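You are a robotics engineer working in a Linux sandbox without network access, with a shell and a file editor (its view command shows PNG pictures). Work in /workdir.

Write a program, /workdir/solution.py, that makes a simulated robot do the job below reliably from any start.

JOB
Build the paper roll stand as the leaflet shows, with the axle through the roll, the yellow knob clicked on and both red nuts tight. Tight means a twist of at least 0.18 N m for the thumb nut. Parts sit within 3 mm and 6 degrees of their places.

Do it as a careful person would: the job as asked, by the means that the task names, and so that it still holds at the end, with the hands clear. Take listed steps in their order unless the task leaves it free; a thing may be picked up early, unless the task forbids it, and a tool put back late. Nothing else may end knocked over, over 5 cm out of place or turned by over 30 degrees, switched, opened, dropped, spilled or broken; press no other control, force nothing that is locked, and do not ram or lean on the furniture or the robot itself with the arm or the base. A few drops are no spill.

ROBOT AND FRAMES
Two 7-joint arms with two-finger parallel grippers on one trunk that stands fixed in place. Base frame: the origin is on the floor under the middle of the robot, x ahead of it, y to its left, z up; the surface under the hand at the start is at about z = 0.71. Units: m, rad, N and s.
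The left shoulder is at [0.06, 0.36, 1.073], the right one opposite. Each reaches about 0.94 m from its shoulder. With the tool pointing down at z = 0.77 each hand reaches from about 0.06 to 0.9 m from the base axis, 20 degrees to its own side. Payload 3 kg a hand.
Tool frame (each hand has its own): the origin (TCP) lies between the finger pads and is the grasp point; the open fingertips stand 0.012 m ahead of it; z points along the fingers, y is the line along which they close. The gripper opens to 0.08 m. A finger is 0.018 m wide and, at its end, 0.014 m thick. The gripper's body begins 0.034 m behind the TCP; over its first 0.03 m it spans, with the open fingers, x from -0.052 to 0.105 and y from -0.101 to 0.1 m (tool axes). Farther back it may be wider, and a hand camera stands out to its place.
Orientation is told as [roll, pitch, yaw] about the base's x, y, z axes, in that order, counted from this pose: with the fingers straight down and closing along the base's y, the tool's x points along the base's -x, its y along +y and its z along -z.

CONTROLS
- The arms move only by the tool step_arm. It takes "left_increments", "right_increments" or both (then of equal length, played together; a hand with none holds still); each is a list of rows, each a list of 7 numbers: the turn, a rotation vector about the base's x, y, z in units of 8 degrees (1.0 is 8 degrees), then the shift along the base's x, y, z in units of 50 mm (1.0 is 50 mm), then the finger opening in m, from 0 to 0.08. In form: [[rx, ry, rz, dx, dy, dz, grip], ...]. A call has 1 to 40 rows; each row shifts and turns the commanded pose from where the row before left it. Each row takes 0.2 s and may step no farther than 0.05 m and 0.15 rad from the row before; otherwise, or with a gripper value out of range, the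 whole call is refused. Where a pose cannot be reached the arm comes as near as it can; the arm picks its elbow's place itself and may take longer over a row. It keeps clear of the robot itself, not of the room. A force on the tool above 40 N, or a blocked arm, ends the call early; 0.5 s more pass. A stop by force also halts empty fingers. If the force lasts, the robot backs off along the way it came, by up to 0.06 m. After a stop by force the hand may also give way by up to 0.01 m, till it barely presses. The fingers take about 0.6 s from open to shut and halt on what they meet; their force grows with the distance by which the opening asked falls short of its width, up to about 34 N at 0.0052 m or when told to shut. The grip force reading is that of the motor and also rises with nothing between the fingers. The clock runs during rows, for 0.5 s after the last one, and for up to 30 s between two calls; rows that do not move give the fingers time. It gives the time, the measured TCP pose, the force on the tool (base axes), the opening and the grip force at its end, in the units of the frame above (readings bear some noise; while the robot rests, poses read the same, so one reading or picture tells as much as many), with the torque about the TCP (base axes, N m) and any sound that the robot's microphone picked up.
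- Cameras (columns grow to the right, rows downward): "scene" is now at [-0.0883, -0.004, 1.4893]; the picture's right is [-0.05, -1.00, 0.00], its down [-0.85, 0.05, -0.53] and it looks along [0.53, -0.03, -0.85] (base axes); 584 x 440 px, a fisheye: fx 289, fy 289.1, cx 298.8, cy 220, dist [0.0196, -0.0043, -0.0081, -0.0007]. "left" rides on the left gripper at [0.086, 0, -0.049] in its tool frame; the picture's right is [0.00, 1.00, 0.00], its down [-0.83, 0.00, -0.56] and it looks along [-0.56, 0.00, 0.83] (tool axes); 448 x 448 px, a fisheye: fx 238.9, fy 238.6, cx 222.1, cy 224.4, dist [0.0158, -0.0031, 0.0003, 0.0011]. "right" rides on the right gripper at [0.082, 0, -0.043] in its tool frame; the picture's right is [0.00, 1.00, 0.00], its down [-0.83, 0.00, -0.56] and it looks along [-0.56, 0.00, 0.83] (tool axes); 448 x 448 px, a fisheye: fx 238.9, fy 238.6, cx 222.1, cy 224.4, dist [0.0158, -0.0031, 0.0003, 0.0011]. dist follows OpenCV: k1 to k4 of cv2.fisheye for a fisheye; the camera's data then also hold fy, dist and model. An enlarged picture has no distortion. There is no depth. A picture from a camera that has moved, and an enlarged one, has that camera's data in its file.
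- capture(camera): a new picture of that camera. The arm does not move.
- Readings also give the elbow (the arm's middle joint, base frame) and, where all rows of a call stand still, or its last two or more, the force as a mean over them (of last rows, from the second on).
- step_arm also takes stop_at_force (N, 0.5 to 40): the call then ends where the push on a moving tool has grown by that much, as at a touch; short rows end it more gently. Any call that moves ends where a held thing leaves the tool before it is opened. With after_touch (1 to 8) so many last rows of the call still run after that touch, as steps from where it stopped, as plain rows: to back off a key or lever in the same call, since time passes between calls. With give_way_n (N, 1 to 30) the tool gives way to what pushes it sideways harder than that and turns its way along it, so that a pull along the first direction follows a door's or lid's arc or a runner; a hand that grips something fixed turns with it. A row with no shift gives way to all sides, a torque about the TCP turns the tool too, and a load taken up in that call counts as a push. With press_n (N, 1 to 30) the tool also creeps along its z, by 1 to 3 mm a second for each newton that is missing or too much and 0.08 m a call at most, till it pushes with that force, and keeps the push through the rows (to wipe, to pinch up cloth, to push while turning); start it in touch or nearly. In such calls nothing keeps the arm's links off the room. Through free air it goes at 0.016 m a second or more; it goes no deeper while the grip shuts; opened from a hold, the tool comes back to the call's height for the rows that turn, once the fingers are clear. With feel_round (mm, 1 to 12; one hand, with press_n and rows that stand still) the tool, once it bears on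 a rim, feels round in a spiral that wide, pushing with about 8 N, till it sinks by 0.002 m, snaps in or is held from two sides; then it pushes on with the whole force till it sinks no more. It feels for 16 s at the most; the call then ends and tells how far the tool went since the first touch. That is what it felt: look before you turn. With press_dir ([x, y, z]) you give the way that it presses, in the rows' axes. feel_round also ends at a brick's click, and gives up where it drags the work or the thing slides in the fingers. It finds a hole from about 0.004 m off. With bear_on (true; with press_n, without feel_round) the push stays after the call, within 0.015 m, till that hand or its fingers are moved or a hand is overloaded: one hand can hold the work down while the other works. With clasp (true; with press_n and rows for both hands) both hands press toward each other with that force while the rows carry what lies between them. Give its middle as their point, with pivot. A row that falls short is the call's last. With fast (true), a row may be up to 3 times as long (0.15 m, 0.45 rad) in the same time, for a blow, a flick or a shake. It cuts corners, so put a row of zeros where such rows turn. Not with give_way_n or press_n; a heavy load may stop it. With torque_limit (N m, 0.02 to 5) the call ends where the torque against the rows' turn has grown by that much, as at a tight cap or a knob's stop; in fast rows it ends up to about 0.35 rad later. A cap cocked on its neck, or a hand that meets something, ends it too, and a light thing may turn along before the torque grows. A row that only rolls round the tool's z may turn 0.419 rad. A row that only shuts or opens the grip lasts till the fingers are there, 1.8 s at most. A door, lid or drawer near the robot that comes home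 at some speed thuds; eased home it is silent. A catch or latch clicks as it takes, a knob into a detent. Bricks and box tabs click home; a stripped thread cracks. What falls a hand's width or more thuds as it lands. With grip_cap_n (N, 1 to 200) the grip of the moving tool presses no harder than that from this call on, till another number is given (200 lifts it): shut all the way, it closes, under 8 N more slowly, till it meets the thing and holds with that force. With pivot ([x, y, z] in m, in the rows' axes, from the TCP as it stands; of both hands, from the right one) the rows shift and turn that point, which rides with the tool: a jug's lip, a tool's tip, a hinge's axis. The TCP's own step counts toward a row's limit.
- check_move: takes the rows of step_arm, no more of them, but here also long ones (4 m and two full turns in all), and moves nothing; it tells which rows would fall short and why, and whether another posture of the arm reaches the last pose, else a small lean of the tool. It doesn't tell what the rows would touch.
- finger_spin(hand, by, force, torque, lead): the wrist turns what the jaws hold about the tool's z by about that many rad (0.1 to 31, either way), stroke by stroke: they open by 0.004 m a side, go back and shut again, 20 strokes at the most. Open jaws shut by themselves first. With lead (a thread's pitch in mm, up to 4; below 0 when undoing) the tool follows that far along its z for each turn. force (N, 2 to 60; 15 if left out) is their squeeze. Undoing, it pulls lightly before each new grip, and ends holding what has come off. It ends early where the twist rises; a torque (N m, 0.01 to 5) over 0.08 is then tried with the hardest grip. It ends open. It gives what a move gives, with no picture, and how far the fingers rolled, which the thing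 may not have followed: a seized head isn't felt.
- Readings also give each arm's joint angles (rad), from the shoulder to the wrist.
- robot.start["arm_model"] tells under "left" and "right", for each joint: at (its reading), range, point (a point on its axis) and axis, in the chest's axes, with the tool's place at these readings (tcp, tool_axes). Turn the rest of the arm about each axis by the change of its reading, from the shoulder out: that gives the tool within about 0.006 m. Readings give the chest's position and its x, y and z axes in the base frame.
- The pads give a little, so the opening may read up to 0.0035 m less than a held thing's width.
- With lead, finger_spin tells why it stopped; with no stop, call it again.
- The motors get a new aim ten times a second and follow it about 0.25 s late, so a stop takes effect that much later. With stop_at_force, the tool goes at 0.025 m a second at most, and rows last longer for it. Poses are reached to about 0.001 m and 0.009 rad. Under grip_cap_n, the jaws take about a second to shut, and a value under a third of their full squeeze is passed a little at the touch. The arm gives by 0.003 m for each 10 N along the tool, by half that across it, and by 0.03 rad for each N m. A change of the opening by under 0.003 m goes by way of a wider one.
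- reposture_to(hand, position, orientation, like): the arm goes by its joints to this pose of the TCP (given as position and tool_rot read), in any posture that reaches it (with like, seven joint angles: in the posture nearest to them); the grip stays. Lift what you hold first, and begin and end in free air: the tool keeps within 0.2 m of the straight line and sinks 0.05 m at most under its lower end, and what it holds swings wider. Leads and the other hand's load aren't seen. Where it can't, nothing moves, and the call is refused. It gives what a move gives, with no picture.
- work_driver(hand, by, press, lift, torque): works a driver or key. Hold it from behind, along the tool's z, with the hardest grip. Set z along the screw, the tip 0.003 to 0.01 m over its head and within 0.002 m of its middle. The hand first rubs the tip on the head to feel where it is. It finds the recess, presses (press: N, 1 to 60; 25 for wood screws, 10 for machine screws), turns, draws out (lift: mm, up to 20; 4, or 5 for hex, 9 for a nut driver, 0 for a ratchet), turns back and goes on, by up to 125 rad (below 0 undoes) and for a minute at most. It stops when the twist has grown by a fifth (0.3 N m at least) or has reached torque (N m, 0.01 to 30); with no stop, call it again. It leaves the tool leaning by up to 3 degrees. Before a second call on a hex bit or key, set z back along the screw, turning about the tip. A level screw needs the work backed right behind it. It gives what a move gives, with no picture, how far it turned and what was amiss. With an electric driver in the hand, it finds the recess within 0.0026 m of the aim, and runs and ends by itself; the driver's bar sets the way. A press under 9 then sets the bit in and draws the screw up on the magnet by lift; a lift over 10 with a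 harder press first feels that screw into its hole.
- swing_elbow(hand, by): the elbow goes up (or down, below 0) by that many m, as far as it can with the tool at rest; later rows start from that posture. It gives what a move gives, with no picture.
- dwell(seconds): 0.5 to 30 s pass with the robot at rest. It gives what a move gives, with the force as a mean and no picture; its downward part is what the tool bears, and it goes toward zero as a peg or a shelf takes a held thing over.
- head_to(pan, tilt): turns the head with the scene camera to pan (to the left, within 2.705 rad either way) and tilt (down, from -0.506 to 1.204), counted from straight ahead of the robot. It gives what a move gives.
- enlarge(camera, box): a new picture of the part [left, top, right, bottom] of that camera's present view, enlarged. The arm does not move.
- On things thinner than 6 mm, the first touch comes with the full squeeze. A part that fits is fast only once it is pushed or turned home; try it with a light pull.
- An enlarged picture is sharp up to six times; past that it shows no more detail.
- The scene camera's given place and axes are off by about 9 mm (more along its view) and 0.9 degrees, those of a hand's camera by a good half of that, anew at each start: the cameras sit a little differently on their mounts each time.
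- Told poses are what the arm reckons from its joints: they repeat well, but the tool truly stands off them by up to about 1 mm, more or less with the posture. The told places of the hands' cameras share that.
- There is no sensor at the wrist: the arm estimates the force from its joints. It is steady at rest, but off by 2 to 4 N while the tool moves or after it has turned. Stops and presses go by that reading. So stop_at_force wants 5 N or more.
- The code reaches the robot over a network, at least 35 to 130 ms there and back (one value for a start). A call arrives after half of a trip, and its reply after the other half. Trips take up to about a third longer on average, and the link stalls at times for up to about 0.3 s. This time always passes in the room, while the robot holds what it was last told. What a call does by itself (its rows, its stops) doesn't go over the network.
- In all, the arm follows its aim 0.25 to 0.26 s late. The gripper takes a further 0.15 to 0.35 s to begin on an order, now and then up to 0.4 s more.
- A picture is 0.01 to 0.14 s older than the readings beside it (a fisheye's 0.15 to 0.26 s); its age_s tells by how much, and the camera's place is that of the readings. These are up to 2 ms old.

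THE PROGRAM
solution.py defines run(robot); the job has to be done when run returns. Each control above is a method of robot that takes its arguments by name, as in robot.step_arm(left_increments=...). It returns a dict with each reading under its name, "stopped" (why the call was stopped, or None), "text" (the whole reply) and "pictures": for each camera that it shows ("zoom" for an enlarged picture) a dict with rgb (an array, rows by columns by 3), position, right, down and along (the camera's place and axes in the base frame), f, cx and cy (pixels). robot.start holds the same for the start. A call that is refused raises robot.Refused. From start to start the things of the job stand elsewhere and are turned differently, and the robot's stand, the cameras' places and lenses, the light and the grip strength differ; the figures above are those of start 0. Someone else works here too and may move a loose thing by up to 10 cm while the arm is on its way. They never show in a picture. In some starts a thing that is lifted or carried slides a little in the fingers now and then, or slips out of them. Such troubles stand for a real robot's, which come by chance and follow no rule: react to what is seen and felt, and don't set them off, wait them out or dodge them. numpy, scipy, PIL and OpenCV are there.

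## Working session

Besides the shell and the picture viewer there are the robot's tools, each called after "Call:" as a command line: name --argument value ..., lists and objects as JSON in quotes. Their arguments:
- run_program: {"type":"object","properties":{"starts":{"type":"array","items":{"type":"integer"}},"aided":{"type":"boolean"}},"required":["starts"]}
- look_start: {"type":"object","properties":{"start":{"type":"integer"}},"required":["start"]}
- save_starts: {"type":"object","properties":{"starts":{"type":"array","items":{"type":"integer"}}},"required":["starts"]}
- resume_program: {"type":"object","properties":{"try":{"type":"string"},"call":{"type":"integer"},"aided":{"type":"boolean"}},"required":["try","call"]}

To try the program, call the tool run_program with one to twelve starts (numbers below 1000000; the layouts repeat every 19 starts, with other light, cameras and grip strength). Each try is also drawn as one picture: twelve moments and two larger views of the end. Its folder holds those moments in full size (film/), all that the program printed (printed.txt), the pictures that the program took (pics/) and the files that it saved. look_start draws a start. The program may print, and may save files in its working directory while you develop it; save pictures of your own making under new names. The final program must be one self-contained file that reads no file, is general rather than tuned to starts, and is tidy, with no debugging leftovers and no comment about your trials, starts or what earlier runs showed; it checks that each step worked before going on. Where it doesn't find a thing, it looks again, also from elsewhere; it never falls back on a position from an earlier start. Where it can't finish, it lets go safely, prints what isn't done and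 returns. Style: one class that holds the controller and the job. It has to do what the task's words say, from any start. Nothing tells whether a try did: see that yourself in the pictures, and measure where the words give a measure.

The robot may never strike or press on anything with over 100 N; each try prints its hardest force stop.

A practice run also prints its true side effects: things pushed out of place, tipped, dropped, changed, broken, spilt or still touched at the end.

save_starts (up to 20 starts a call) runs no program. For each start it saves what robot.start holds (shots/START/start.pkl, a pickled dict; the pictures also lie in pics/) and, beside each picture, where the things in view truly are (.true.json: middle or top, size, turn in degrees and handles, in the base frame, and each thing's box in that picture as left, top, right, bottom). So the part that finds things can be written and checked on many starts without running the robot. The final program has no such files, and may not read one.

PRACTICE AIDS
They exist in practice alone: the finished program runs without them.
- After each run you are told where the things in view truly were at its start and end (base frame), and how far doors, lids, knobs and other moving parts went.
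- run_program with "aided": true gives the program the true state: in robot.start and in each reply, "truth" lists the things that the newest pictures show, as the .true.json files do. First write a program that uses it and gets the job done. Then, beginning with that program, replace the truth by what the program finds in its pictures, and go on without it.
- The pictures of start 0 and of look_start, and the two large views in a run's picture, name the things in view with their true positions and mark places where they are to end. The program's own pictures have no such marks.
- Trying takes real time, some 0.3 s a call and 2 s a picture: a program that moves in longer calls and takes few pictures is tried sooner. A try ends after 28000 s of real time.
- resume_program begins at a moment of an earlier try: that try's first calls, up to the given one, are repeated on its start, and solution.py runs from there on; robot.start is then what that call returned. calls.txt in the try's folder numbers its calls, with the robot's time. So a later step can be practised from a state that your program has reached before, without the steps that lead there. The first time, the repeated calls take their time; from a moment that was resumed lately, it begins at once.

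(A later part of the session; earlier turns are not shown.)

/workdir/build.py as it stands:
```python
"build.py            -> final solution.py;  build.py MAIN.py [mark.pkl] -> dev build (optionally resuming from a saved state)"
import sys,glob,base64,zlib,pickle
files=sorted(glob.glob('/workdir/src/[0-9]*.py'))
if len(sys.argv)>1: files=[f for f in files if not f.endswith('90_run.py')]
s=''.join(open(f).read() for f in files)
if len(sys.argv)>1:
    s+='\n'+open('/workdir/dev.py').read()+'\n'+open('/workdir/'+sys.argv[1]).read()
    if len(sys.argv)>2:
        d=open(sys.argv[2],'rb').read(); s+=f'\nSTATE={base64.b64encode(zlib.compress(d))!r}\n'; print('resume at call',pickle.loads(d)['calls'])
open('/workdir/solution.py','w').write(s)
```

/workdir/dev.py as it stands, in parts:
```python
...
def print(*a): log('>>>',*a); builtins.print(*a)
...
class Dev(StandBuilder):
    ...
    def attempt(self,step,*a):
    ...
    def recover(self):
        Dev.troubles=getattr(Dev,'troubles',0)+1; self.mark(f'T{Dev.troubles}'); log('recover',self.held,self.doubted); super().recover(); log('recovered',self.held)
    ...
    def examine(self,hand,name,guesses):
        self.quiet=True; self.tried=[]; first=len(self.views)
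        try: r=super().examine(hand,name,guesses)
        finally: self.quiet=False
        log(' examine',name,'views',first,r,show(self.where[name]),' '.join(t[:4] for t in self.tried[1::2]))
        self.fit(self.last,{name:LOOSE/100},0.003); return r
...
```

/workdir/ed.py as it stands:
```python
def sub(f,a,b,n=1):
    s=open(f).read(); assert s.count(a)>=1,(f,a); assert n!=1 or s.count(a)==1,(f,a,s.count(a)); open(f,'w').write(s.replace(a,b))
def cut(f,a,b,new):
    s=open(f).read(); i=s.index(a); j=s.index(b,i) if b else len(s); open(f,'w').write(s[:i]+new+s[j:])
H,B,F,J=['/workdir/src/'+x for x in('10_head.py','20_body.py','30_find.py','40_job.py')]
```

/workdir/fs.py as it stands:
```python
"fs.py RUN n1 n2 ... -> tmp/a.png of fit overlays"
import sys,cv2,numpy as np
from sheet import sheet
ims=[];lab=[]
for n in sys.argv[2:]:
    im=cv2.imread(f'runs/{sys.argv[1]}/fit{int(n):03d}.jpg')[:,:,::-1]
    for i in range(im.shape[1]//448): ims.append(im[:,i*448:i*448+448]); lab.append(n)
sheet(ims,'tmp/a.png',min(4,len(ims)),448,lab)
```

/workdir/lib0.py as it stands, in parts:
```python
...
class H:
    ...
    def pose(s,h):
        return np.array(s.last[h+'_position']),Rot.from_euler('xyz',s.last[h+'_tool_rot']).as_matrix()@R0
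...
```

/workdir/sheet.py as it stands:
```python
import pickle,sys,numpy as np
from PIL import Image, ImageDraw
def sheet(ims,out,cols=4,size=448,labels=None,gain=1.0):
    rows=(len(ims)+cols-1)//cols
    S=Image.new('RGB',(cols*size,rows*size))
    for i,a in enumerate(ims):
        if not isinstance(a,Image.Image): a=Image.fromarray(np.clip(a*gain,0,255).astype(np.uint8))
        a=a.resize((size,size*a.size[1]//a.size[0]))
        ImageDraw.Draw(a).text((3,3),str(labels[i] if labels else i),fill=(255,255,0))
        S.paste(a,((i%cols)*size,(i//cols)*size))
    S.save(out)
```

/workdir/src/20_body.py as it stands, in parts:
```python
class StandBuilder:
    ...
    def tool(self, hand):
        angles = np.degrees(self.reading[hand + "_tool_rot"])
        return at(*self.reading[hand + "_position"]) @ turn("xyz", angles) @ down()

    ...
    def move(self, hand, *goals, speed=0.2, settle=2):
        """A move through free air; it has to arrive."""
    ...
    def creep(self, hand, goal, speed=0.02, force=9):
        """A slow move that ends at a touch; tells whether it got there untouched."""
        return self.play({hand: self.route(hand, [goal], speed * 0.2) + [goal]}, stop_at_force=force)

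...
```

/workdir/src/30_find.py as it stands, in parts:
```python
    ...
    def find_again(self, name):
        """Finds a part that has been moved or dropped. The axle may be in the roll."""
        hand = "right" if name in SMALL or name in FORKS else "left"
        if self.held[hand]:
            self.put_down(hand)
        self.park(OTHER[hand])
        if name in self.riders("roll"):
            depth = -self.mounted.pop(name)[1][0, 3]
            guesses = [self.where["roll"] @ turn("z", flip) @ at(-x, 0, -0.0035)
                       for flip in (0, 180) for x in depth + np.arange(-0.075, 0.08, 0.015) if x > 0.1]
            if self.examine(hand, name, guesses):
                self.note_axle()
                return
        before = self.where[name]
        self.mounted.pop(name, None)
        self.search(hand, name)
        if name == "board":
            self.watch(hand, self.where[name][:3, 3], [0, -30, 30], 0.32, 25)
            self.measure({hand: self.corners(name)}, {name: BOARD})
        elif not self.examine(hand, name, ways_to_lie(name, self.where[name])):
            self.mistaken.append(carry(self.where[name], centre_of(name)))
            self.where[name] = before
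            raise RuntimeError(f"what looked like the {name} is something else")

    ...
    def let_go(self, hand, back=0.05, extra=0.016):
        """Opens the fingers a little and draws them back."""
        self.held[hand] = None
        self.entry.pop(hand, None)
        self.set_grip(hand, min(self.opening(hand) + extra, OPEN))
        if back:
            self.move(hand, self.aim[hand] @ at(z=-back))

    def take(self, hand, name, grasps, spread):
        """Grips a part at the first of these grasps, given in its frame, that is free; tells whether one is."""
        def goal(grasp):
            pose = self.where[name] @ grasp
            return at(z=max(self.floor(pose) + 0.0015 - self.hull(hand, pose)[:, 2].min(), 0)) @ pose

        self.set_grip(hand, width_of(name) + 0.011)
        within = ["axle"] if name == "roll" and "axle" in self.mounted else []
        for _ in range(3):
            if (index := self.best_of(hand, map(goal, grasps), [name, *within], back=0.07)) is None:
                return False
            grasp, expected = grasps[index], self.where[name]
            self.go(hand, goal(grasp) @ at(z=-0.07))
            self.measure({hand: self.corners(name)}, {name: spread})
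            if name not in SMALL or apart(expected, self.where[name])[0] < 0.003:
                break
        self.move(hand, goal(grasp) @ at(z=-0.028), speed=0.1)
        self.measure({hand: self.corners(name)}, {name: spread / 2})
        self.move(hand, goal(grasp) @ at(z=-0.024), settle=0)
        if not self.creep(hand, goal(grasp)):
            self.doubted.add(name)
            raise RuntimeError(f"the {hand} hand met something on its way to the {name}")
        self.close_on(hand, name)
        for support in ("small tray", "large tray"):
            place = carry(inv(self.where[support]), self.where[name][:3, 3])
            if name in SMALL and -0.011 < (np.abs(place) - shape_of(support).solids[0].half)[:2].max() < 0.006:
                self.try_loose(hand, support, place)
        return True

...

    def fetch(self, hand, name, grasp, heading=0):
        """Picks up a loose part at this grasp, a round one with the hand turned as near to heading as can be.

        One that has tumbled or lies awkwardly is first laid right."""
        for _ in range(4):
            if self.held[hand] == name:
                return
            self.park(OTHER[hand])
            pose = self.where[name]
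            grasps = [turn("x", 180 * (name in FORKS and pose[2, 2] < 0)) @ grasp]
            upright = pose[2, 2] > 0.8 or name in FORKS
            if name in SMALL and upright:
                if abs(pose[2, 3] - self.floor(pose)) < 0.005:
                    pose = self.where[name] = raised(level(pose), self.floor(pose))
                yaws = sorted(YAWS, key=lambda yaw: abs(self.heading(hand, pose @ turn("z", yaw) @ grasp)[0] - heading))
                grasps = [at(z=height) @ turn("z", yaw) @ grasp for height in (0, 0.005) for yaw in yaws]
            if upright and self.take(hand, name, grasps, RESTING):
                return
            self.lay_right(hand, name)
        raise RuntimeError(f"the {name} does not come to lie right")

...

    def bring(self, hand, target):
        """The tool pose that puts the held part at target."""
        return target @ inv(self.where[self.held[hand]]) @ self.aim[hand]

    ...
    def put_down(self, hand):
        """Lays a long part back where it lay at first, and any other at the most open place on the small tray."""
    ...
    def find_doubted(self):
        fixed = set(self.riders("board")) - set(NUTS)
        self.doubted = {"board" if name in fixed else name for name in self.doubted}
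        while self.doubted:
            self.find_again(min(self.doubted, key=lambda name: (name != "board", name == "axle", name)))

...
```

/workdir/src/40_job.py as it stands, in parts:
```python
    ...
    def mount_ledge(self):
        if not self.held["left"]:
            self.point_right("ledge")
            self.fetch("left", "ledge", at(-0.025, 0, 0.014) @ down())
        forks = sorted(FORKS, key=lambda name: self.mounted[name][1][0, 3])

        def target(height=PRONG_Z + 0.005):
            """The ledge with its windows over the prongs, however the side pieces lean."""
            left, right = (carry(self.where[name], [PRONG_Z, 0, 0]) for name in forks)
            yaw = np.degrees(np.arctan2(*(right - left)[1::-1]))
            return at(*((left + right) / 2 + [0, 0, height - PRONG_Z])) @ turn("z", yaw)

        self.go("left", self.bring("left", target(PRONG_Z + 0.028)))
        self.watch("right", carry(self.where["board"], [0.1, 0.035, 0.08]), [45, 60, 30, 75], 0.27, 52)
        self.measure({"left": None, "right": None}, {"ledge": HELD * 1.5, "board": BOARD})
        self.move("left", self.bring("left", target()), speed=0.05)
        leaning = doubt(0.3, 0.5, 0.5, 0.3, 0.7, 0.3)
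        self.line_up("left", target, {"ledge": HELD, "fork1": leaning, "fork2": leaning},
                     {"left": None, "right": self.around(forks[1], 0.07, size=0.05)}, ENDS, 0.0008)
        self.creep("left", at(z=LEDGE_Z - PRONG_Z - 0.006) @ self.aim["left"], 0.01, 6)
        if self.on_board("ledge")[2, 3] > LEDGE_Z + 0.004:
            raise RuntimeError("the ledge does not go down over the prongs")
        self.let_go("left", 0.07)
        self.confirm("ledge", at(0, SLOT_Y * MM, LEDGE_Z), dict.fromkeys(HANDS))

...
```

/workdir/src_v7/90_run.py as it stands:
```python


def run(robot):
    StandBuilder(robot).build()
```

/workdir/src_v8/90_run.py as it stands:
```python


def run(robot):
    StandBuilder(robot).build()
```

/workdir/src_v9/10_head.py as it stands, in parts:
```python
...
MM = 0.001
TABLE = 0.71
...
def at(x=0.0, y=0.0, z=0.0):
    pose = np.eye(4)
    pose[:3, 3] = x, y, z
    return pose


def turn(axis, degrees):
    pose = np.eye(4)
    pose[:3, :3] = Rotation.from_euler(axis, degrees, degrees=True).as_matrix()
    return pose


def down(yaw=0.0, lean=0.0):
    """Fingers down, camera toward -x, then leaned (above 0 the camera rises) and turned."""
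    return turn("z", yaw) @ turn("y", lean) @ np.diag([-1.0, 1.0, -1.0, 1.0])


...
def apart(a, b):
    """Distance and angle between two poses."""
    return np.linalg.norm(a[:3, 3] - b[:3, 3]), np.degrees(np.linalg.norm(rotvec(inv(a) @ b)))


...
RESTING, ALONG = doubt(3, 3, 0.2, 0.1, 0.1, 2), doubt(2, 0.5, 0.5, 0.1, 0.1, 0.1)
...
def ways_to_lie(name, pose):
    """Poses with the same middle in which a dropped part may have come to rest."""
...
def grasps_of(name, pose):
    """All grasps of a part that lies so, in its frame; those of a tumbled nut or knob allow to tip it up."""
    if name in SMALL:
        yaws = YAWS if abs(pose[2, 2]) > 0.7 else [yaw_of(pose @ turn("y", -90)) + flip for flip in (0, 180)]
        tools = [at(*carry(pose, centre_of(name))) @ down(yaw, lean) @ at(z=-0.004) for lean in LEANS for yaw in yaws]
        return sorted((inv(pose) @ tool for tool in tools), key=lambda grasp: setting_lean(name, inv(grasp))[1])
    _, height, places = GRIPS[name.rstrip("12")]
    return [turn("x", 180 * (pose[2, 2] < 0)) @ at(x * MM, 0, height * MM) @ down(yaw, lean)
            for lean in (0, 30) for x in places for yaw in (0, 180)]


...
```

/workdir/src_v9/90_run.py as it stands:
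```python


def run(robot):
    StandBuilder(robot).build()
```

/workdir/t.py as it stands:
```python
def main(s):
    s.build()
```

```bash
cd /workdir; cat > e2.py <<'EOF'
from ed import *
sub(H,'''    return [turn("x", 180 * (pose[2, 2] < 0)) @ at(x * MM, 0, height * MM) @ down(yaw, lean)
            for lean in (0, 30) for x in places for yaw in (0, 180)]
''','''    return [turn("x", 180 * (pose[2, 2] < 0)) @ at(x * MM, 0, z * MM) @ down(yaw, lean)
            for z, lean in ((height, 0), (height, 30), (height + 5.5, 0)) for x in places for yaw in (0, 180)]
''')
sub(F,'''        if not self.creep(hand, goal(grasp)):
            self.doubted.add(name)
            raise RuntimeError(f"the {hand} hand met something on its way to the {name}")
''','''        if not self.creep(hand, goal(grasp)):
            if apart(self.tool(hand), goal(grasp))[0] > 0.007:
                self.doubted.add(name)
                raise RuntimeError(f"the {hand} hand met something on its way to the {name}")
            self.move(hand, self.aim[hand] @ at(z=-0.0005))  # a fingertip may stand on a rim
''')
sub(F,'''        self.put_down(hand)
        self.examine(hand, name, ways_to_lie(name, self.where[name]))
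        self.find_doubted()
''','''        if name == "ledge" and self.where[name][2, 3] < TABLE + 0.015 and self.where[name][2, 2] > 0.99:
            self.draw_out(hand, name)
        else:
            self.put_down(hand)
        self.examine(hand, name, ways_to_lie(name, self.where[name]))
        self.find_doubted()

    def draw_out(self, hand, name):
        """Drags a long part by its end, till its middle lies where the hand has found room."""
        self.doubted.add(name)
        for shift in (at(z=0.012), at(*(self.aim[hand] - self.where[name])[:2, 3]), at(z=-0.012)):
            self.creep(hand, shift @ self.aim[hand])
        self.let_go(hand)
''')
EOF
python3 e2.py; cat > t_one.py <<'EOF'
def main(s):
    s.recover(); s.attempt(s.mount_fork,"fork1")
EOF
cat > t_one.py <<'EOF'
def main(s):
    Dev.skip=0
    s.recover(); s.attempt(s.mount_fork,"fork1")
EOF
python3 build.py t_one.py runs/063_start99/mark_T1.pkl
```

```text
resume at call 63
```

Call:
resume_program --try "063_start99" --call 63

```text
start 99: the program ran to its end; ended at 240 s after 84 calls; force stops 0; side effects: none; picture: runs/064_start99/film.png
truly, at the start (base frame, m): roll stand board middle [0.473, -0.012, 0.731], turned 127.0 degrees; forked side piece middle [0.451, -0.255, 0.72], turned 0.0 degrees; forked side piece middle [0.455, -0.345, 0.72], turned 0.0 degrees; wooden axle middle [0.394, 0.39, 0.729], turned -178.0 degrees; drawing paper roll middle [0.462, 0.392, 0.742], turned -178.0 degrees; pen ledge middle [0.553, 0.395, 0.729], turned -88.0 degrees; paper clamp bar middle [0.345, 0.389, 0.726], turned -88.0 degrees; thumb nut middle [0.267, -0.275, 0.718], turned -166.0 degrees; thumb nut middle [0.428, -0.445, 0.718], turned 152.0 degrees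; axle knob middle [0.277, -0.146, 0.72], turned -11.0 degrees; pine green marker cap middle [0.737, -0.291, 0.826], turned -74.0 degrees; salmon marker cap middle [0.749, -0.28, 0.829], turned -101.0 degrees; lilac marker cap middle [0.735, -0.331, 0.82], turned 26.0 degrees; yellow marker cap middle [0.762, -0.272, 0.825], turned -96.0 degrees; mint green marker cap middle [0.749, -0.323, 0.823], turned 41.0 degrees; turquoise marker cap middle [0.777, -0.274, 0.825], turned -79.0 degrees
truly, at the end (base frame, m): roll stand board middle [0.473, -0.012, 0.731], turned 127.0 degrees; forked side piece middle [0.452, -0.255, 0.72], turned -33.0 degrees; forked side piece middle [0.375, 0.059, 0.769], turned -53.0 degrees; wooden axle middle [0.394, 0.39, 0.729], turned -178.0 degrees; drawing paper roll middle [0.462, 0.392, 0.742], turned -178.0 degrees; pen ledge middle [0.553, 0.395, 0.729], turned -88.0 degrees; paper clamp bar middle [0.345, 0.389, 0.726], turned -88.0 degrees; thumb nut middle [0.267, -0.275, 0.718], turned -166.0 degrees; thumb nut middle [0.428, -0.445, 0.718], turned 152.0 degrees; axle knob middle [0.277, -0.146, 0.72], turned -11.0 degrees; large black parts tray middle [0.469, 0.392, 0.719], turned -88.0 degrees; small black parts tray middle [0.415, -0.3, 0.715], turned -90.0 degrees; emerald green marker cap middle [0.683, -0.147, 0.716], turned -77.0 degrees; rose pink marker cap middle [0.697, -0.139, 0.716], turned -79.0 degrees; peach marker cap middle [0.714, -0.158, 0.716], turned -77.0 degrees; cornflower blue marker cap middle [0.726, -0.153, 0.716], turned -142.0 degrees
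```

```bash
cd /workdir; cut -c1-200 runs/064_start99/log.txt; python3 build.py t.py runs/063_start98/mark_7.pkl
```

```text
== T1 call 63 t=106
recover {'left': None, 'right': 'fork1'} set()
 #64 t=108 dwell {'seconds': 2} 
 spot fork1 view 0 [ 387.  -377.8  718.7] [-14.3  -1.   12.9] 0.90*1.0 0.89*1.0 0.89*1.0 0.89*1.0 0.89*1.0 0.89*1.0 0.89*1.0 0.89*1.0
 examine fork1 views 1 True [ 387.4 -374.9  721.2] [-1.  -0.  12.6] 0.77 0.77 0.79 0.77 0.77 0.77
 fit 1 #81 v[1, 2] fork1 0.77 [ 0. -0.  0.] [ 0. -0.  0.] [0.81, 0.72]
recovered {'left': None, 'right': None}
== begin mount_fork ('fork1',)
 meas 2-2 #89 fork1 0.87 [-0.2 -0.1 -0.5] [ 1.4 -0.3  0.1]
 meas 3-3 #91 fork1 0.86 [0.1 0.1 0. ] [0.1 0.  0. ]
 #93 t=155 step_arm {'stop_at_force': 9} r [ 450.6 -360.6  734.8] F[-0.3 -0.1 -0.8] T[-0.09  0.11 -0.24] o64.5 
 #98 t=163 step_arm {'stop_at_force': 6} r [ 391.9 -349.2  734.4] F[ 1.3  0.  -0.8] T[0.09 0.15 0.04] o53.0 stopped in row 14 (right hand): the force on the tool changed by as much as was asked; the c
 examine fork1 views 5 True [ 327.1 -349.5  721. ] [-0.3 -0.2 -0.1] 0.88 0.88 0.88 0.88 0.88 0.88
 fit 4 #108 v[5, 6] fork1 0.88 [-0. -0. -0.] [ 0. -0. -0.] [0.87, 0.88]
 meas 5-5 #113 fork1 0.82 [ 0.4 -0.2 -0.3] [ 0.1 -0.1 -0.1]
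 meas 6-8 #115 fork1 0.70/0.71/0.73 [-0.4  0.6 -0.1] [ 0.2 -0.1  0. ]
 #117 t=186 step_arm {'stop_at_force': 9} r [ 342.7 -349.4  729.5] F[ 0.1 -0.2 -0.5] T[ 0.08  0.1  -0.08] o65.0 
 meas 9-11 #126 fork1 0.77/0.77/0.77 [-0.1 -1.8 -0. ] [0.  0.1 0.3]
 meas 12-14 #128 fork1 0.79/0.78/0.78 [0.2 0.2 0.1] [ 0.1 -0.1  0. ]
 #129 t=208 step_arm {'stop_at_force': 9} l [450.7  13.5 925.7] F[-0.8 -0.1  0.1] T[ 0.03 -0.09  0.05] o74.1 
 #135 t=224 reposture_to {'hand': 'right'} r [ 357.  -563.7 1060. ] F[-0.3 -1.  -0.2] T[0.17 0.06 0.02] o69.4[-0.61 -0.4   0.01  2.48  0.    1.33  0.  ] 
 meas 15-17 #139 fork1 0.77/0.78/0.77 [ 0.2 -0.   0.9] [0.3 0.1 0. ] | board 0.87/0.87 [-0.6 -0.4  0.3] [ 0. -0.  0.]
 meas 18-20 #141 fork1 0.75/0.76/0.75 [-0.2 -0.2 -0.4] [-0.  -0.3 -0. ] | board 0.84/0.84 [ 0.1 -0.1 -0. ] [-0.  0. -0.]
  lined [-0.22 -0.11  0.17]
 #142 t=234 step_arm {'press_n': 10} l [376.7  57.4 807.5] F[-5.3  0.8  8.5] T[-0.3  -0.01 -0.22] o53.3 
 #143 t=236 step_arm {'press_n': 12} l [376.7  57.3 807.4] F[-3.8  0.8 11.4] T[-0.21 -0.14 -0.17] o53.3 
 meas 21-21 #147 fork1 0.81 [-0.5  0.6  0.4] [ 0.1 -0.5  0.1] | board 0.89 [-0.3  0.  -0.2] [-0. -0. -0.]
  seat fork1 [-0.3  0.6  0.1] [ 0.2 -0.5  0.1]
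== 1 call 147 t=240
max rss 147 MB, cpu 15 s
resume at call 325
```

Call:
resume_program --try "063_start98" --call 325

```text
start 98: the program ran to its end; ended at 1323 s after 382 calls; force stops 2, the hardest at 40 N; side effects: none; picture: runs/065_start98/film.png
truly, at the start (base frame, m): roll stand board middle [0.41, 0.107, 0.731], turned 75.0 degrees; forked side piece middle [0.465, -0.163, 0.72], turned -110.0 degrees; forked side piece middle [0.482, -0.251, 0.72], turned -110.0 degrees; wooden axle middle [0.36, 0.489, 0.729], turned 178.0 degrees; drawing paper roll middle [0.428, 0.487, 0.742], turned 178.0 degrees; pen ledge middle [0.579, 0.229, 0.725], turned 85.0 degrees; paper clamp bar middle [0.31, 0.492, 0.726], turned -92.0 degrees; thumb nut middle [0.361, -0.295, 0.722], turned -97.0 degrees; thumb nut middle [0.276, -0.119, 0.718], turned 146.0 degrees; axle knob middle [0.254, -0.191, 0.72], turned 25.0 degrees; small black parts tray middle [0.436, -0.212, 0.715], turned -82.0 degrees; large black parts tray middle [0.434, 0.487, 0.719], turned -92.0 degrees; pine green marker cap middle [0.737, -0.19, 0.826], turned -74.0 degrees; salmon marker cap middle [0.749, -0.18, 0.829], turned -101.0 degrees; yellow marker cap middle [0.762, -0.172, 0.825], turned -96.0 degrees; lilac marker cap middle [0.735, -0.231, 0.82], turned 26.0 degrees
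truly, at the end (base frame, m): roll stand board middle [0.426, 0.143, 0.731], turned -99.0 degrees; forked side piece middle [0.48, 0.25, 0.769], turned 81.0 degrees; forked side piece middle [0.443, 0.024, 0.769], turned -99.0 degrees; wooden axle middle [0.462, 0.142, 0.775], turned 171.0 degrees; drawing paper roll middle [0.462, 0.137, 0.771], turned -9.0 degrees; pen ledge middle [0.461, 0.137, 0.82], turned 81.0 degrees; paper clamp bar middle [0.375, 0.151, 0.735], turned -99.0 degrees; thumb nut middle [0.355, 0.027, 0.748], turned -78.0 degrees; thumb nut middle [0.395, 0.274, 0.748], turned 88.0 degrees; axle knob middle [0.44, 0.005, 0.775], turned 171.0 degrees; large black parts tray middle [0.435, 0.487, 0.719], turned -92.0 degrees
Trouble: the left hand did not arrive (stopped in row 3 (left hand): the force on the tool passed its limit at 40 N (the readings are from after the stop); the commanded pose is now the measured one).
Trouble: the left hand did not arrive (stopped in row 4 (left hand): the force on the tool passed its limit at 40 N (the readings are from after the stop); the commanded pose is now the measured one).
Trouble: the left hand met something on its way to the ledge.
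Trouble: the left hand met something on its way to the ledge.
Trouble: the left hand met something on its way to the ledge.
Trouble: the ledge does not go down over the prongs.
The stand is built.
```

```bash
cd /workdir; grep -v "^ meas" runs/065_start98/log.txt | cut -c1-230 | head -90
```

```text
== begin mount_ledge ()
 #335 t=570 step_arm {'stop_at_force': 9} l [585.6 307.7 739.9] F[0.4 1.2 1.2] T[-0.18 -0.08 -0.14] o68.7 
 #337 t=573 step_arm {'stop_at_force': 9} l [586.5 307.  751.5] F[ 0.6  0.5 -2.8] T[ 0.18 -0.01 -0.03] o57.7 
 #338 t=578 step_arm {'stop_at_force': 9} l [592.5 385.4 752.1] F[-0.8 -2.1  0. ] T[-0.11  0.2   0.05] o57.7 
 #339 t=580 step_arm {'stop_at_force': 9} l [592.7 385.2 744.9] F[0.2 3.2 0.2] T[ 0.   -0.16 -0.06] o57.7 stopped in row 5 (left hand): the force on the tool changed by as much as was asked; the commanded pose now lies on the row'
 examine ledge views 2 True [588.9 305.4 719.5] [-17.4  -0.1 -95.5] 0.63 0.62 0.84 0.53 0.55 0.59 0.75
 fit 5 #349 v[2, 3] ledge 0.84 [-0. -0. -0.] [ 0. -0. -0.] [0.84, 0.85]
 #355 t=600 step_arm {} l [612.9 329.4 791.4] F[0.3 1.2 0.8] T[-0.12 -0.27  0.07] o68.7 stops so far: 1, the hardest at 40 N stopped in row 3 (left hand): the force on the tool passed its limit at 40 N (the readings are from after
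!! ['mount_ledge:1531', 'fetch:1149', 'take:1092', 'move:473']
>>> Trouble: the left hand did not arrive (stopped in row 3 (left hand): the force on the tool passed its limit at 40 N (the readings are from after the stop); the commanded pose is now the measured one).
== T1 call 355 t=600
recover {'left': None, 'right': None} set()
 #356 t=603 dwell {'seconds': 2} stops so far: 1, the hardest at 40 N
 #362 t=615 reposture_to {'hand': 'left'} l [ 357.2  563.7 1059.8] F[ 2.5 -3.1 -5.1] T[ 0.53 -0.24  0.27] o79.5[-0.6  -0.4  -0.01  2.48  0.    1.32  0.  ] stops so far: 1, the hardest at 40 N
recovered {'left': None, 'right': None}
 #369 t=626 step_arm {} l [611.1 328.1 781.3] F[0.  1.7 1.3] T[-0.1  -0.33  0.39] o68.7 stops so far: 2, the hardest at 40 N stopped in row 4 (left hand): the force on the tool passed its limit at 40 N (the readings are from after
!! ['mount_ledge:1531', 'fetch:1149', 'take:1092', 'move:473']
>>> Trouble: the left hand did not arrive (stopped in row 4 (left hand): the force on the tool passed its limit at 40 N (the readings are from after the stop); the commanded pose is now the measured one).
== T2 call 369 t=626
recover {'left': None, 'right': None} set()
 #370 t=628 dwell {'seconds': 2} stops so far: 2, the hardest at 40 N
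recovered {'left': None, 'right': None}
 #386 t=653 step_arm {'stop_at_force': 9} l [602.9 330.3 757.3] F[-0.8  0.2 -3. ] T[ 0.17 -0.13  0.11] o68.7 stops so far: 2, the hardest at 40 N stopped in row 3 (left hand): the force on the tool changed by as much as was asked;
!! ['mount_ledge:1531', 'fetch:1149', 'take:1098']
>>> Trouble: the left hand met something on its way to the ledge.
== T3 call 386 t=653
recover {'left': None, 'right': None} {'ledge'}
 #387 t=655 dwell {'seconds': 2} stops so far: 2, the hardest at 40 N
 spot ledge view 8 [590.4 306.4 722.7] [-4.4  2.8 84.8] 0.91*1.0 0.90*1.0 0.88*1.0 0.88*0.9 0.88*0.9 0.87*0.9 0.87*0.9 0.87*0.9
 examine ledge views 9 True [589.  305.9 719.5] [17.8  0.  84.5] 0.66 0.85 0.56 0.85 0.60 0.52 0.75
 fit 10 #404 v[9, 10] ledge 0.85 [-0. -0.  0.] [ 0. -0.  0.] [0.86, 0.85]
recovered {'left': None, 'right': None}
 #416 t=705 step_arm {'stop_at_force': 9} l [599.4 330.7 746.9] F[-0.3 -1.  -1.1] T[-0.07 -0.18  0.  ] o68.7 stops so far: 2, the hardest at 40 N stopped in row 6 (left hand): the force on the tool changed by as much as was asked;
!! ['mount_ledge:1531', 'fetch:1149', 'take:1098']
>>> Trouble: the left hand met something on its way to the ledge.
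== T4 call 416 t=705
recover {'left': None, 'right': None} {'ledge'}
 #417 t=707 dwell {'seconds': 2} stops so far: 2, the hardest at 40 N
 spot ledge view 13 [588.5 304.6 720.1] [15.8 -0.6 84.8] 0.88*0.9 0.88*0.9 0.88*0.9 0.87*0.9 0.86*0.9 0.86*0.8 0.83*1.0 0.83*0.9
 examine ledge views 14 True [589.1 305.8 719.4] [17.9 -0.  84.5] 0.65 0.85 0.64 0.85 0.67 0.53 0.75
 fit 13 #437 v[14, 15] ledge 0.85 [-0.  0. -0.] [0. 0. 0.] [0.86, 0.85]
 #440 t=749 reposture_to {'hand': 'left'} l [ 357.3  563.2 1060.2] F[ 3.5 -6.8 -7.1] T[1.   0.18 0.04] o79.5[-0.6  -0.4   0.    2.48  0.    1.33  0.  ] stops so far: 2, the hardest at 40 N
recovered {'left': None, 'right': None}
 #449 t=760 step_arm {'stop_at_force': 9} l [602.5 330.2 752.7] F[-0.9  1.3 -0.7] T[-0.32 -0.01 -0.09] o68.7 stops so far: 2, the hardest at 40 N stopped in row 4 (left hand): the force on the tool changed by as much as was asked;
!! ['mount_ledge:1531', 'fetch:1149', 'take:1098']
>>> Trouble: the left hand met something on its way to the ledge.
== T5 call 449 t=760
recover {'left': None, 'right': None} {'ledge'}
 #450 t=763 dwell {'seconds': 2} stops so far: 2, the hardest at 40 N
 spot ledge view 18 [588.1 304.9 719.9] [15.7 -0.6 84.8] 0.91*1.0 0.89*0.9 0.88*1.0 0.88*0.9 0.88*0.9 0.88*0.9 0.88*0.9 0.87*0.9
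 examine ledge views 19 True [589.4 305.7 719.6] [17.9 -0.  84.5] 0.68 0.86 0.67 0.86 0.68 0.50 0.76
 fit 16 #468 v[19, 20] ledge 0.86 [ 0. -0.  0.] [0. 0. 0.] [0.86, 0.85]
recovered {'left': None, 'right': None}
 #479 t=813 step_arm {'stop_at_force': 9} l [596.5 331.1 737.6] F[-1.5 -0.8  2.8] T[ 0.19 -0.3   0.09] o68.7 stops so far: 2, the hardest at 40 N
  lined [-0.93 -0.41 -0.1  -0.83 -0.42 -0.73]
 #495 t=832 step_arm {'stop_at_force': 6} l [466.  161.1 843.6] F[-1.   1.2 -0.1] T[-0.21 -0.21  0.  ] o57.7 stops so far: 2, the hardest at 40 N stopped in row 5 (left hand): the force on the tool changed by as much as was asked;
!! ['mount_ledge:1549']
>>> Trouble: the ledge does not go down over the prongs.
== T6 call 495 t=832
recover {'left': 'ledge', 'right': None} set()
 #496 t=834 dwell {'seconds': 2} stops so far: 2, the hardest at 40 N
 #497 t=835 step_arm {'stop_at_force': 15} l [464.7 160.  848.5] F[ 0.9 -0.1 -2.5] T[0.22 0.23 0.01] o57.7 stops so far: 2, the hardest at 40 N
recovered {'left': 'ledge', 'right': None}
  lined [ 0.28 -0.13  0.3   0.27 -0.13 -0.14]
 #517 t=860 step_arm {'stop_at_force': 6} l [465.2 160.4 832.4] F[-0.5 -1.4  2.9] T[ 0.49 -0.11 -0.09] o57.7 stops so far: 2, the hardest at 40 N
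  seat ledge [1.5 1.2 0.9] [-0.2 -0.1  0. ]
== 8 call 521 t=864
== begin mount_bar ()
 #534 t=886 step_arm {'stop_at_force': 9} l [318.1 625.5 737.1] F[0.3 0.8 1.2] T[-0.02  0.15  0.14] o33.6 stops so far: 2, the hardest at 40 N
 #537 t=891 step_arm {'stop_at_force': 6} l [318.2 625.5 731.7] F[ 1.5 -1.7 -0.3] T[-0.07  0.08 -0.22] o23.5 stops so far: 2, the hardest at 40 N
  lined [-0.17  0.55 -0.05]
 #561 t=920 step_arm {'stop_at_force': 6} l [393.1 279.7 764.7] F[-0.9  1.2  1.2] T[ 0.03 -0.09  0.29] o21.5 stops so far: 2, the hardest at 40 N
  lined [-0.29  0.27  0.16]
 #567 t=924 step_arm {'stop_at_force': 6} l [393.4 280.1 757.4] F[-0.9  0.8  0.2] T[0.   0.   0.03] o21.5 stops so far: 2, the hardest at 40 N
 #568 t=926 step_arm {'stop_at_force': 6} l [393.  280.9 746.8] F[ 2.3 -1.1  0.1] T[ 0.07 -0.17 -0.27] o21.5 stops so far: 2, the hardest at 40 N
  seat bar [0.  0.2 0.2] [ 0.1 -0.2  0.1]
== 9 call 572 t=929
== begin mount_nut ('nut1', 'right')
 #584 t=948 step_arm {'stop_at_force': 9} r [ 360.5 -295.1  737.1] F[0.5 1.4 0.1] T[-0.14  0.12 -0.13] o38.0 stops so far: 2, the hardest at 40 N
  lined [ 0.03 -0.03 -0.03]
 #593 t=964 step_arm {'stop_at_force': 9} r [357.6  26.1 776.6] F[1.  0.9 1. ] T[-0.11  0.03 -0.13] o26.4 stops so far: 2, the hardest at 40 N
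 #594 t=966 step_arm {'press_n': 5} r [357.4  25.6 773.2] F[0.2 0.3 0.3] T[-0.2  -0.04 -0.13] o26.4 stops so far: 2, the hardest at 40 N
 #595 t=969 step_arm {'press_n': 4} r [357.6  25.5 768.8] F[-2.7 -1.9  4.6] T[ 0.14 -0.1  -0.31] o26.4 stops so far: 2, the hardest at 40 N
 #601 t=990 step_arm {'grip_cap_n': 10} r [358.   24.5 758.6] F[ 1.4 -1.5 -1.7] T[ 0.25  0.01 -0.25] o35.7 stops so far: 2, the hardest at 40 N
 #602 t=1005 step_arm {'grip_cap_n': 10} r [358.3  25.3 759. ] F[-0.4  0.8 -1.3] T[-0.2  -0.14 -0.09] o35.4 stops so far: 2, the hardest at 40 N
 #605 t=1020 step_arm {'grip_cap_n': 10} r [359.   25.  756.8] F[-0.4 -0.4 -0.7] T[-0.02 -0.18 -0.17] o36.0 stops so far: 2, the hardest at 40 N
 #606 t=1035 step_arm {'grip_cap_n': 10} r [359.   25.2 757.4] F[ 0.7 -0.3  0.1] T[-0.09 -0.09 -0.08] o35.7 stops so far: 2, the hardest at 40 N
 #609 t=1051 step_arm {'grip_cap_n': 10} r [359.6  26.  756.1] F[ 0.7  0.4 -0.8] T[-0.02 -0.05 -0.02] o35.4 stops so far: 2, the hardest at 40 N
 #610 t=1066 step_arm {'grip_cap_n': 10} r [359.5  26.4 755.9] F[ 0.5  0.  -0.9] T[ 0.04  0.05 -0.21] o35.4 stops so far: 2, the hardest at 40 N
 #613 t=1082 step_arm {'grip_cap_n': 10} r [358.7  25.6 755.9] F[ 0.4  1.1 -0.6] T[-0.18 -0.02 -0.16] o35.7 stops so far: 2, the hardest at 40 N
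```

```bash
cd /workdir; python3 fs.py 065_start98 5 10 11 12 >/dev/null 2>&1; ls runs/065_start98/film; python3 - <<'EOF'
import cv2,numpy as np,glob
a=cv2.imread('tmp/a.png'); b=cv2.imread('shots/3/pics/000_scene.png') if glob.glob('shots/3/pics/000_scene.png') else None
print(a.shape, None if b is None else b.shape, glob.glob('shots/3/pics/*.png'))
EOF
```

```text
00_0s.png
01_37s.png
02_87s.png
03_137s.png
04_202s.png
05_286s.png
06_449s.png
07_624s.png
08_773s.png
09_907s.png
10_1140s.png
11_1323s.png
(896, 1792, 3) (440, 584, 3) ['shots/3/pics/000_scene.png', 'shots/3/pics/000_left.png', 'shots/3/pics/000_right.png']
```

View /workdir/runs/065_start98/film.png

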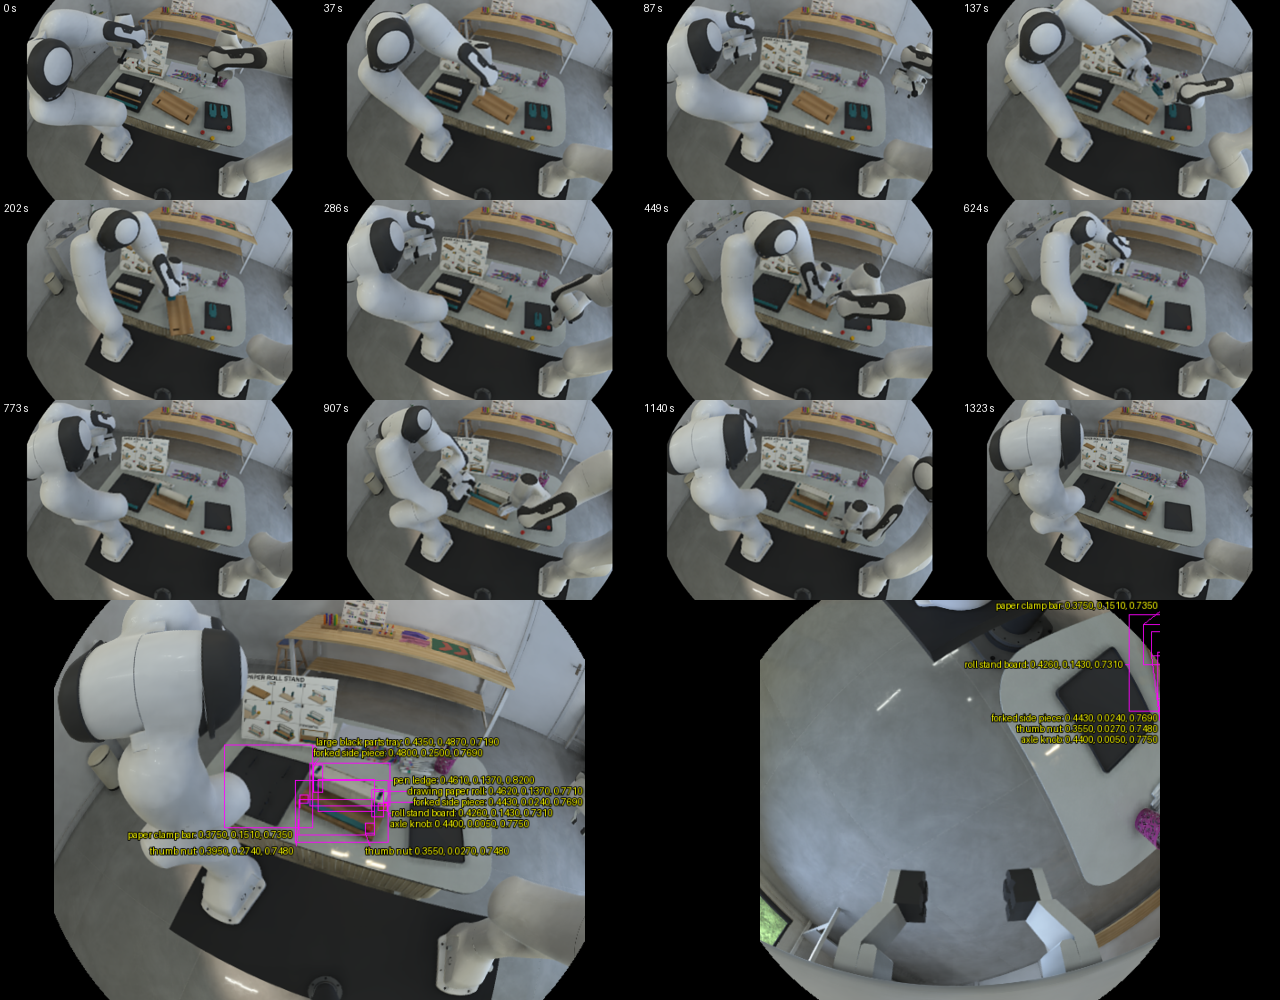

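```bash
cd /workdir; cat > e3.py <<'EOF'
from ed import *
sub(F,'''        if name == "ledge" and self.where[name][2, 3] < TABLE + 0.015 and self.where[name][2, 2] > 0.99:
            self.draw_out(hand, name)
        else:
            self.put_down(hand)
''','''        self.put_down(hand)
''')
cut(F,'    def draw_out(','    def bring(','')
sub(F,'''    def fetch(self, hand, name, grasp, heading=0):
        """Picks up a loose part at this grasp, a round one with the hand turned as near to heading as can be.

        One that has tumbled or lies awkwardly is first laid right."""
''','''    def fetch(self, hand, name, grasp, heading=0, spare=()):
        """Picks up a loose part at this grasp, a round one with the hand turned as near to heading as can be.

        Spare grasps serve where that one has no room. A part that has tumbled or lies awkwardly is first laid right."""
''')
sub(F,'''            if upright and self.take(hand, name, grasps, RESTING):
''','''            if upright and any(self.take(hand, name, choice, RESTING) for choice in (grasps, spare) if choice):
''')
sub(J,'''            self.fetch("left", "ledge", at(-0.025, 0, 0.014) @ down())
''','''            usual, *spare = (at(x * MM, 0, 0.014) @ down() for x in (-25, 25, -65, 65, -100, 100))
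            self.fetch("left", "ledge", usual, spare=spare)
''')
EOF
python3 e3.py; grep -n -A8 "def lay_right" src/30_find.py; grep -n -B3 "def bring" src/30_find.py; cat > t_one.py <<'EOF'
def main(s):
    Dev.skip=0
    s.attempt(s.mount_ledge); s.attempt(s.inspect)
EOF
python3 build.py t_one.py runs/063_start98/mark_7.pkl
```

```text
297:    def lay_right(self, hand, name):
298-        """Takes a part any way it can be taken and lays it down where it is easy to get at."""
299-        if not self.take(hand, name, grasps_of(name, self.where[name]), LOOSE / 2):
300-            self.doubted.add(name)
301-            raise RuntimeError(f"the {hand} hand cannot get at the {name}")
302-        self.put_down(hand)
303-        self.examine(hand, name, ways_to_lie(name, self.where[name]))
304-        self.find_doubted()
305-
303-        self.examine(hand, name, ways_to_lie(name, self.where[name]))
304-        self.find_doubted()
305-
306:    def bring(self, hand, target):
resume at call 325
```

Call:
resume_program --try "063_start98" --call 325

```text
start 98: the program ran to its end; ended at 599 s after 37 calls; force stops 0; side effects: none; picture: runs/066_start98/film.png
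truly, at the start (base frame, m): roll stand board middle [0.41, 0.107, 0.731], turned 75.0 degrees; forked side piece middle [0.465, -0.163, 0.72], turned -110.0 degrees; forked side piece middle [0.482, -0.251, 0.72], turned -110.0 degrees; wooden axle middle [0.36, 0.489, 0.729], turned 178.0 degrees; drawing paper roll middle [0.428, 0.487, 0.742], turned 178.0 degrees; pen ledge middle [0.579, 0.229, 0.725], turned 85.0 degrees; paper clamp bar middle [0.31, 0.492, 0.726], turned -92.0 degrees; thumb nut middle [0.361, -0.295, 0.722], turned -97.0 degrees; thumb nut middle [0.276, -0.119, 0.718], turned 146.0 degrees; axle knob middle [0.254, -0.191, 0.72], turned 25.0 degrees; small black parts tray middle [0.436, -0.212, 0.715], turned -82.0 degrees; large black parts tray middle [0.434, 0.487, 0.719], turned -92.0 degrees; pine green marker cap middle [0.737, -0.19, 0.826], turned -74.0 degrees; salmon marker cap middle [0.749, -0.18, 0.829], turned -101.0 degrees; yellow marker cap middle [0.762, -0.172, 0.825], turned -96.0 degrees; lilac marker cap middle [0.735, -0.231, 0.82], turned 26.0 degrees
truly, at the end (base frame, m): roll stand board middle [0.426, 0.142, 0.731], turned -98.0 degrees; forked side piece middle [0.477, 0.25, 0.769], turned 82.0 degrees; forked side piece middle [0.446, 0.023, 0.769], turned -98.0 degrees; wooden axle middle [0.462, 0.141, 0.775], turned 172.0 degrees; drawing paper roll middle [0.462, 0.137, 0.771], turned -8.0 degrees; pen ledge middle [0.461, 0.136, 0.82], turned 82.0 degrees; paper clamp bar middle [0.311, 0.492, 0.726], turned -92.0 degrees; thumb nut middle [0.361, -0.295, 0.722], turned -97.0 degrees; thumb nut middle [0.276, -0.119, 0.718], turned 146.0 degrees; axle knob middle [0.443, 0.004, 0.775], turned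 172.0 degrees; small black parts tray middle [0.436, -0.212, 0.715], turned -82.0 degrees; emerald green marker cap middle [0.683, -0.047, 0.716], turned -77.0 degrees; rose pink marker cap middle [0.697, -0.039, 0.716], turned -79.0 degrees; emerald green marker middle [0.695, -0.1, 0.716], turned -79.0 degrees; pine green marker cap middle [0.737, -0.19, 0.826], turned -74.0 degrees; rose pink marker middle [0.708, -0.093, 0.716], turned -77.0 degrees
```

```bash
cd /workdir; cut -c1-230 runs/066_start98/log.txt; rm -rf src_v10; cp -r src src_v10; python3 build.py; python3 lint.py; wc -l solution.py; awk 'length>120' solution.py | head; grep -n "print\|open(" solution.py
```

```text
== begin mount_ledge ()
 meas 1-3 #331 ledge 0.64/0.73/0.74 [ 0.8  3.9 -1.3] [0.1 1.7 1.8]
 meas 4-6 #333 ledge 0.71/0.73/0.73 [ 0.5 -0.3 -0.1] [-0.   0.2 -0.1]
 #335 t=569 step_arm {'stop_at_force': 9} l [588.1 325.2 742.3] F[-0.4  1.1 -1.9] T[-0.2   0.04  0.15] o68.7 stopped in row 8 (left hand): the force on the tool changed by as much as was asked; the commanded pose now lies on the r
 meas 7-9 #344 ledge 0.75/0.76/0.75 [-0.9  0.6 -1.5] [-0.1  1.  -0.2] | board 0.84/0.84 [ 0.4  0.4 -0.4] [ 0.1  0.  -0.1]
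 meas 10-12 #347 ledge 0.77/0.77/0.77 [ 0.4 -0.2 -0. ] [ 0.4  0.  -0.1] | fork1 0.78/0.78 [0.1 0.8 0.2] [-0.7  1.7  0.4] | fork2 0.81/0.81 [-0.  -1.1  1.3] [-0.2 -0.5 -0.3]
 meas 13-15 #350 ledge 0.77/0.77/0.77 [-0.4 -0.1 -0.2] [ 0.1 -0.   0.1] | fork1 0.66/0.73/0.74 [-0.1 -0.1  0.1] [-0.1 -0.1 -0. ] | fork2 0.80/0.81 [ 0.   0.2 -0.2] [ 0. -0.  0.]
 meas 16-18 #353 ledge 0.77/0.77/0.77 [0.3 0.  0.1] [-0.  0. -0.] | fork1 0.70/0.71/0.70 [-0.  0.  0.] [-0.  0. -0.] | fork2 0.80/0.79 [-0.  -0.1 -0. ] [-0.  0. -0.]
  lined [ 0.17 -0.34 -0.28  1.23 -0.49 -0.4 ]
 #354 t=590 step_arm {'stop_at_force': 6} l [475.4 231.8 833. ] F[-0.7  1.9  1.8] T[-0.02 -0.16 -0.06] o57.7 stopped in row 11 (left hand): the force on the tool changed by as much as was asked; the commanded pose now lies on the 
 meas 19-19 #358 ledge 0.82 [1.2 1.2 0.8] [-0.2 -0.1 -0.1] | board 0.83 [-0.   0.2  0.1] [-0. -0.  0.]
  seat ledge [1.2 1.  0.7] [-0.1 -0.1 -0.2]
== 1 call 358 t=593
== begin inspect ()
 meas 20-20 #362 ledge 0.87 [0.4 0.1 0.5] [-0.7  0.  -0.1] | board 0.89 [-0.5 -0.7  0.2] [-0. -0.  0.]
  seat ledge [0.9 0.8 0.4] [-0.7  0.1 -0.1]
== 2 call 362 t=599
max rss 152 MB, cpu 5 s
undefined set()
unused set()
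no attr set()
1733 lines
1733 solution.py
1306:        board, footprint = self.where["board"], [box(-150, 150, -75, 75, -99, 99)]
1317:            gaps = np.array([distance(footprint, carry(inv(pose), np.vstack([small, walls]))) for pose in way[2::2]])
1702:                print(f"Trouble: {trouble}.")
1729:        print("Not done: " + ", ".join(step[0] for step in steps) + "." if steps else "The stand is built.")
```

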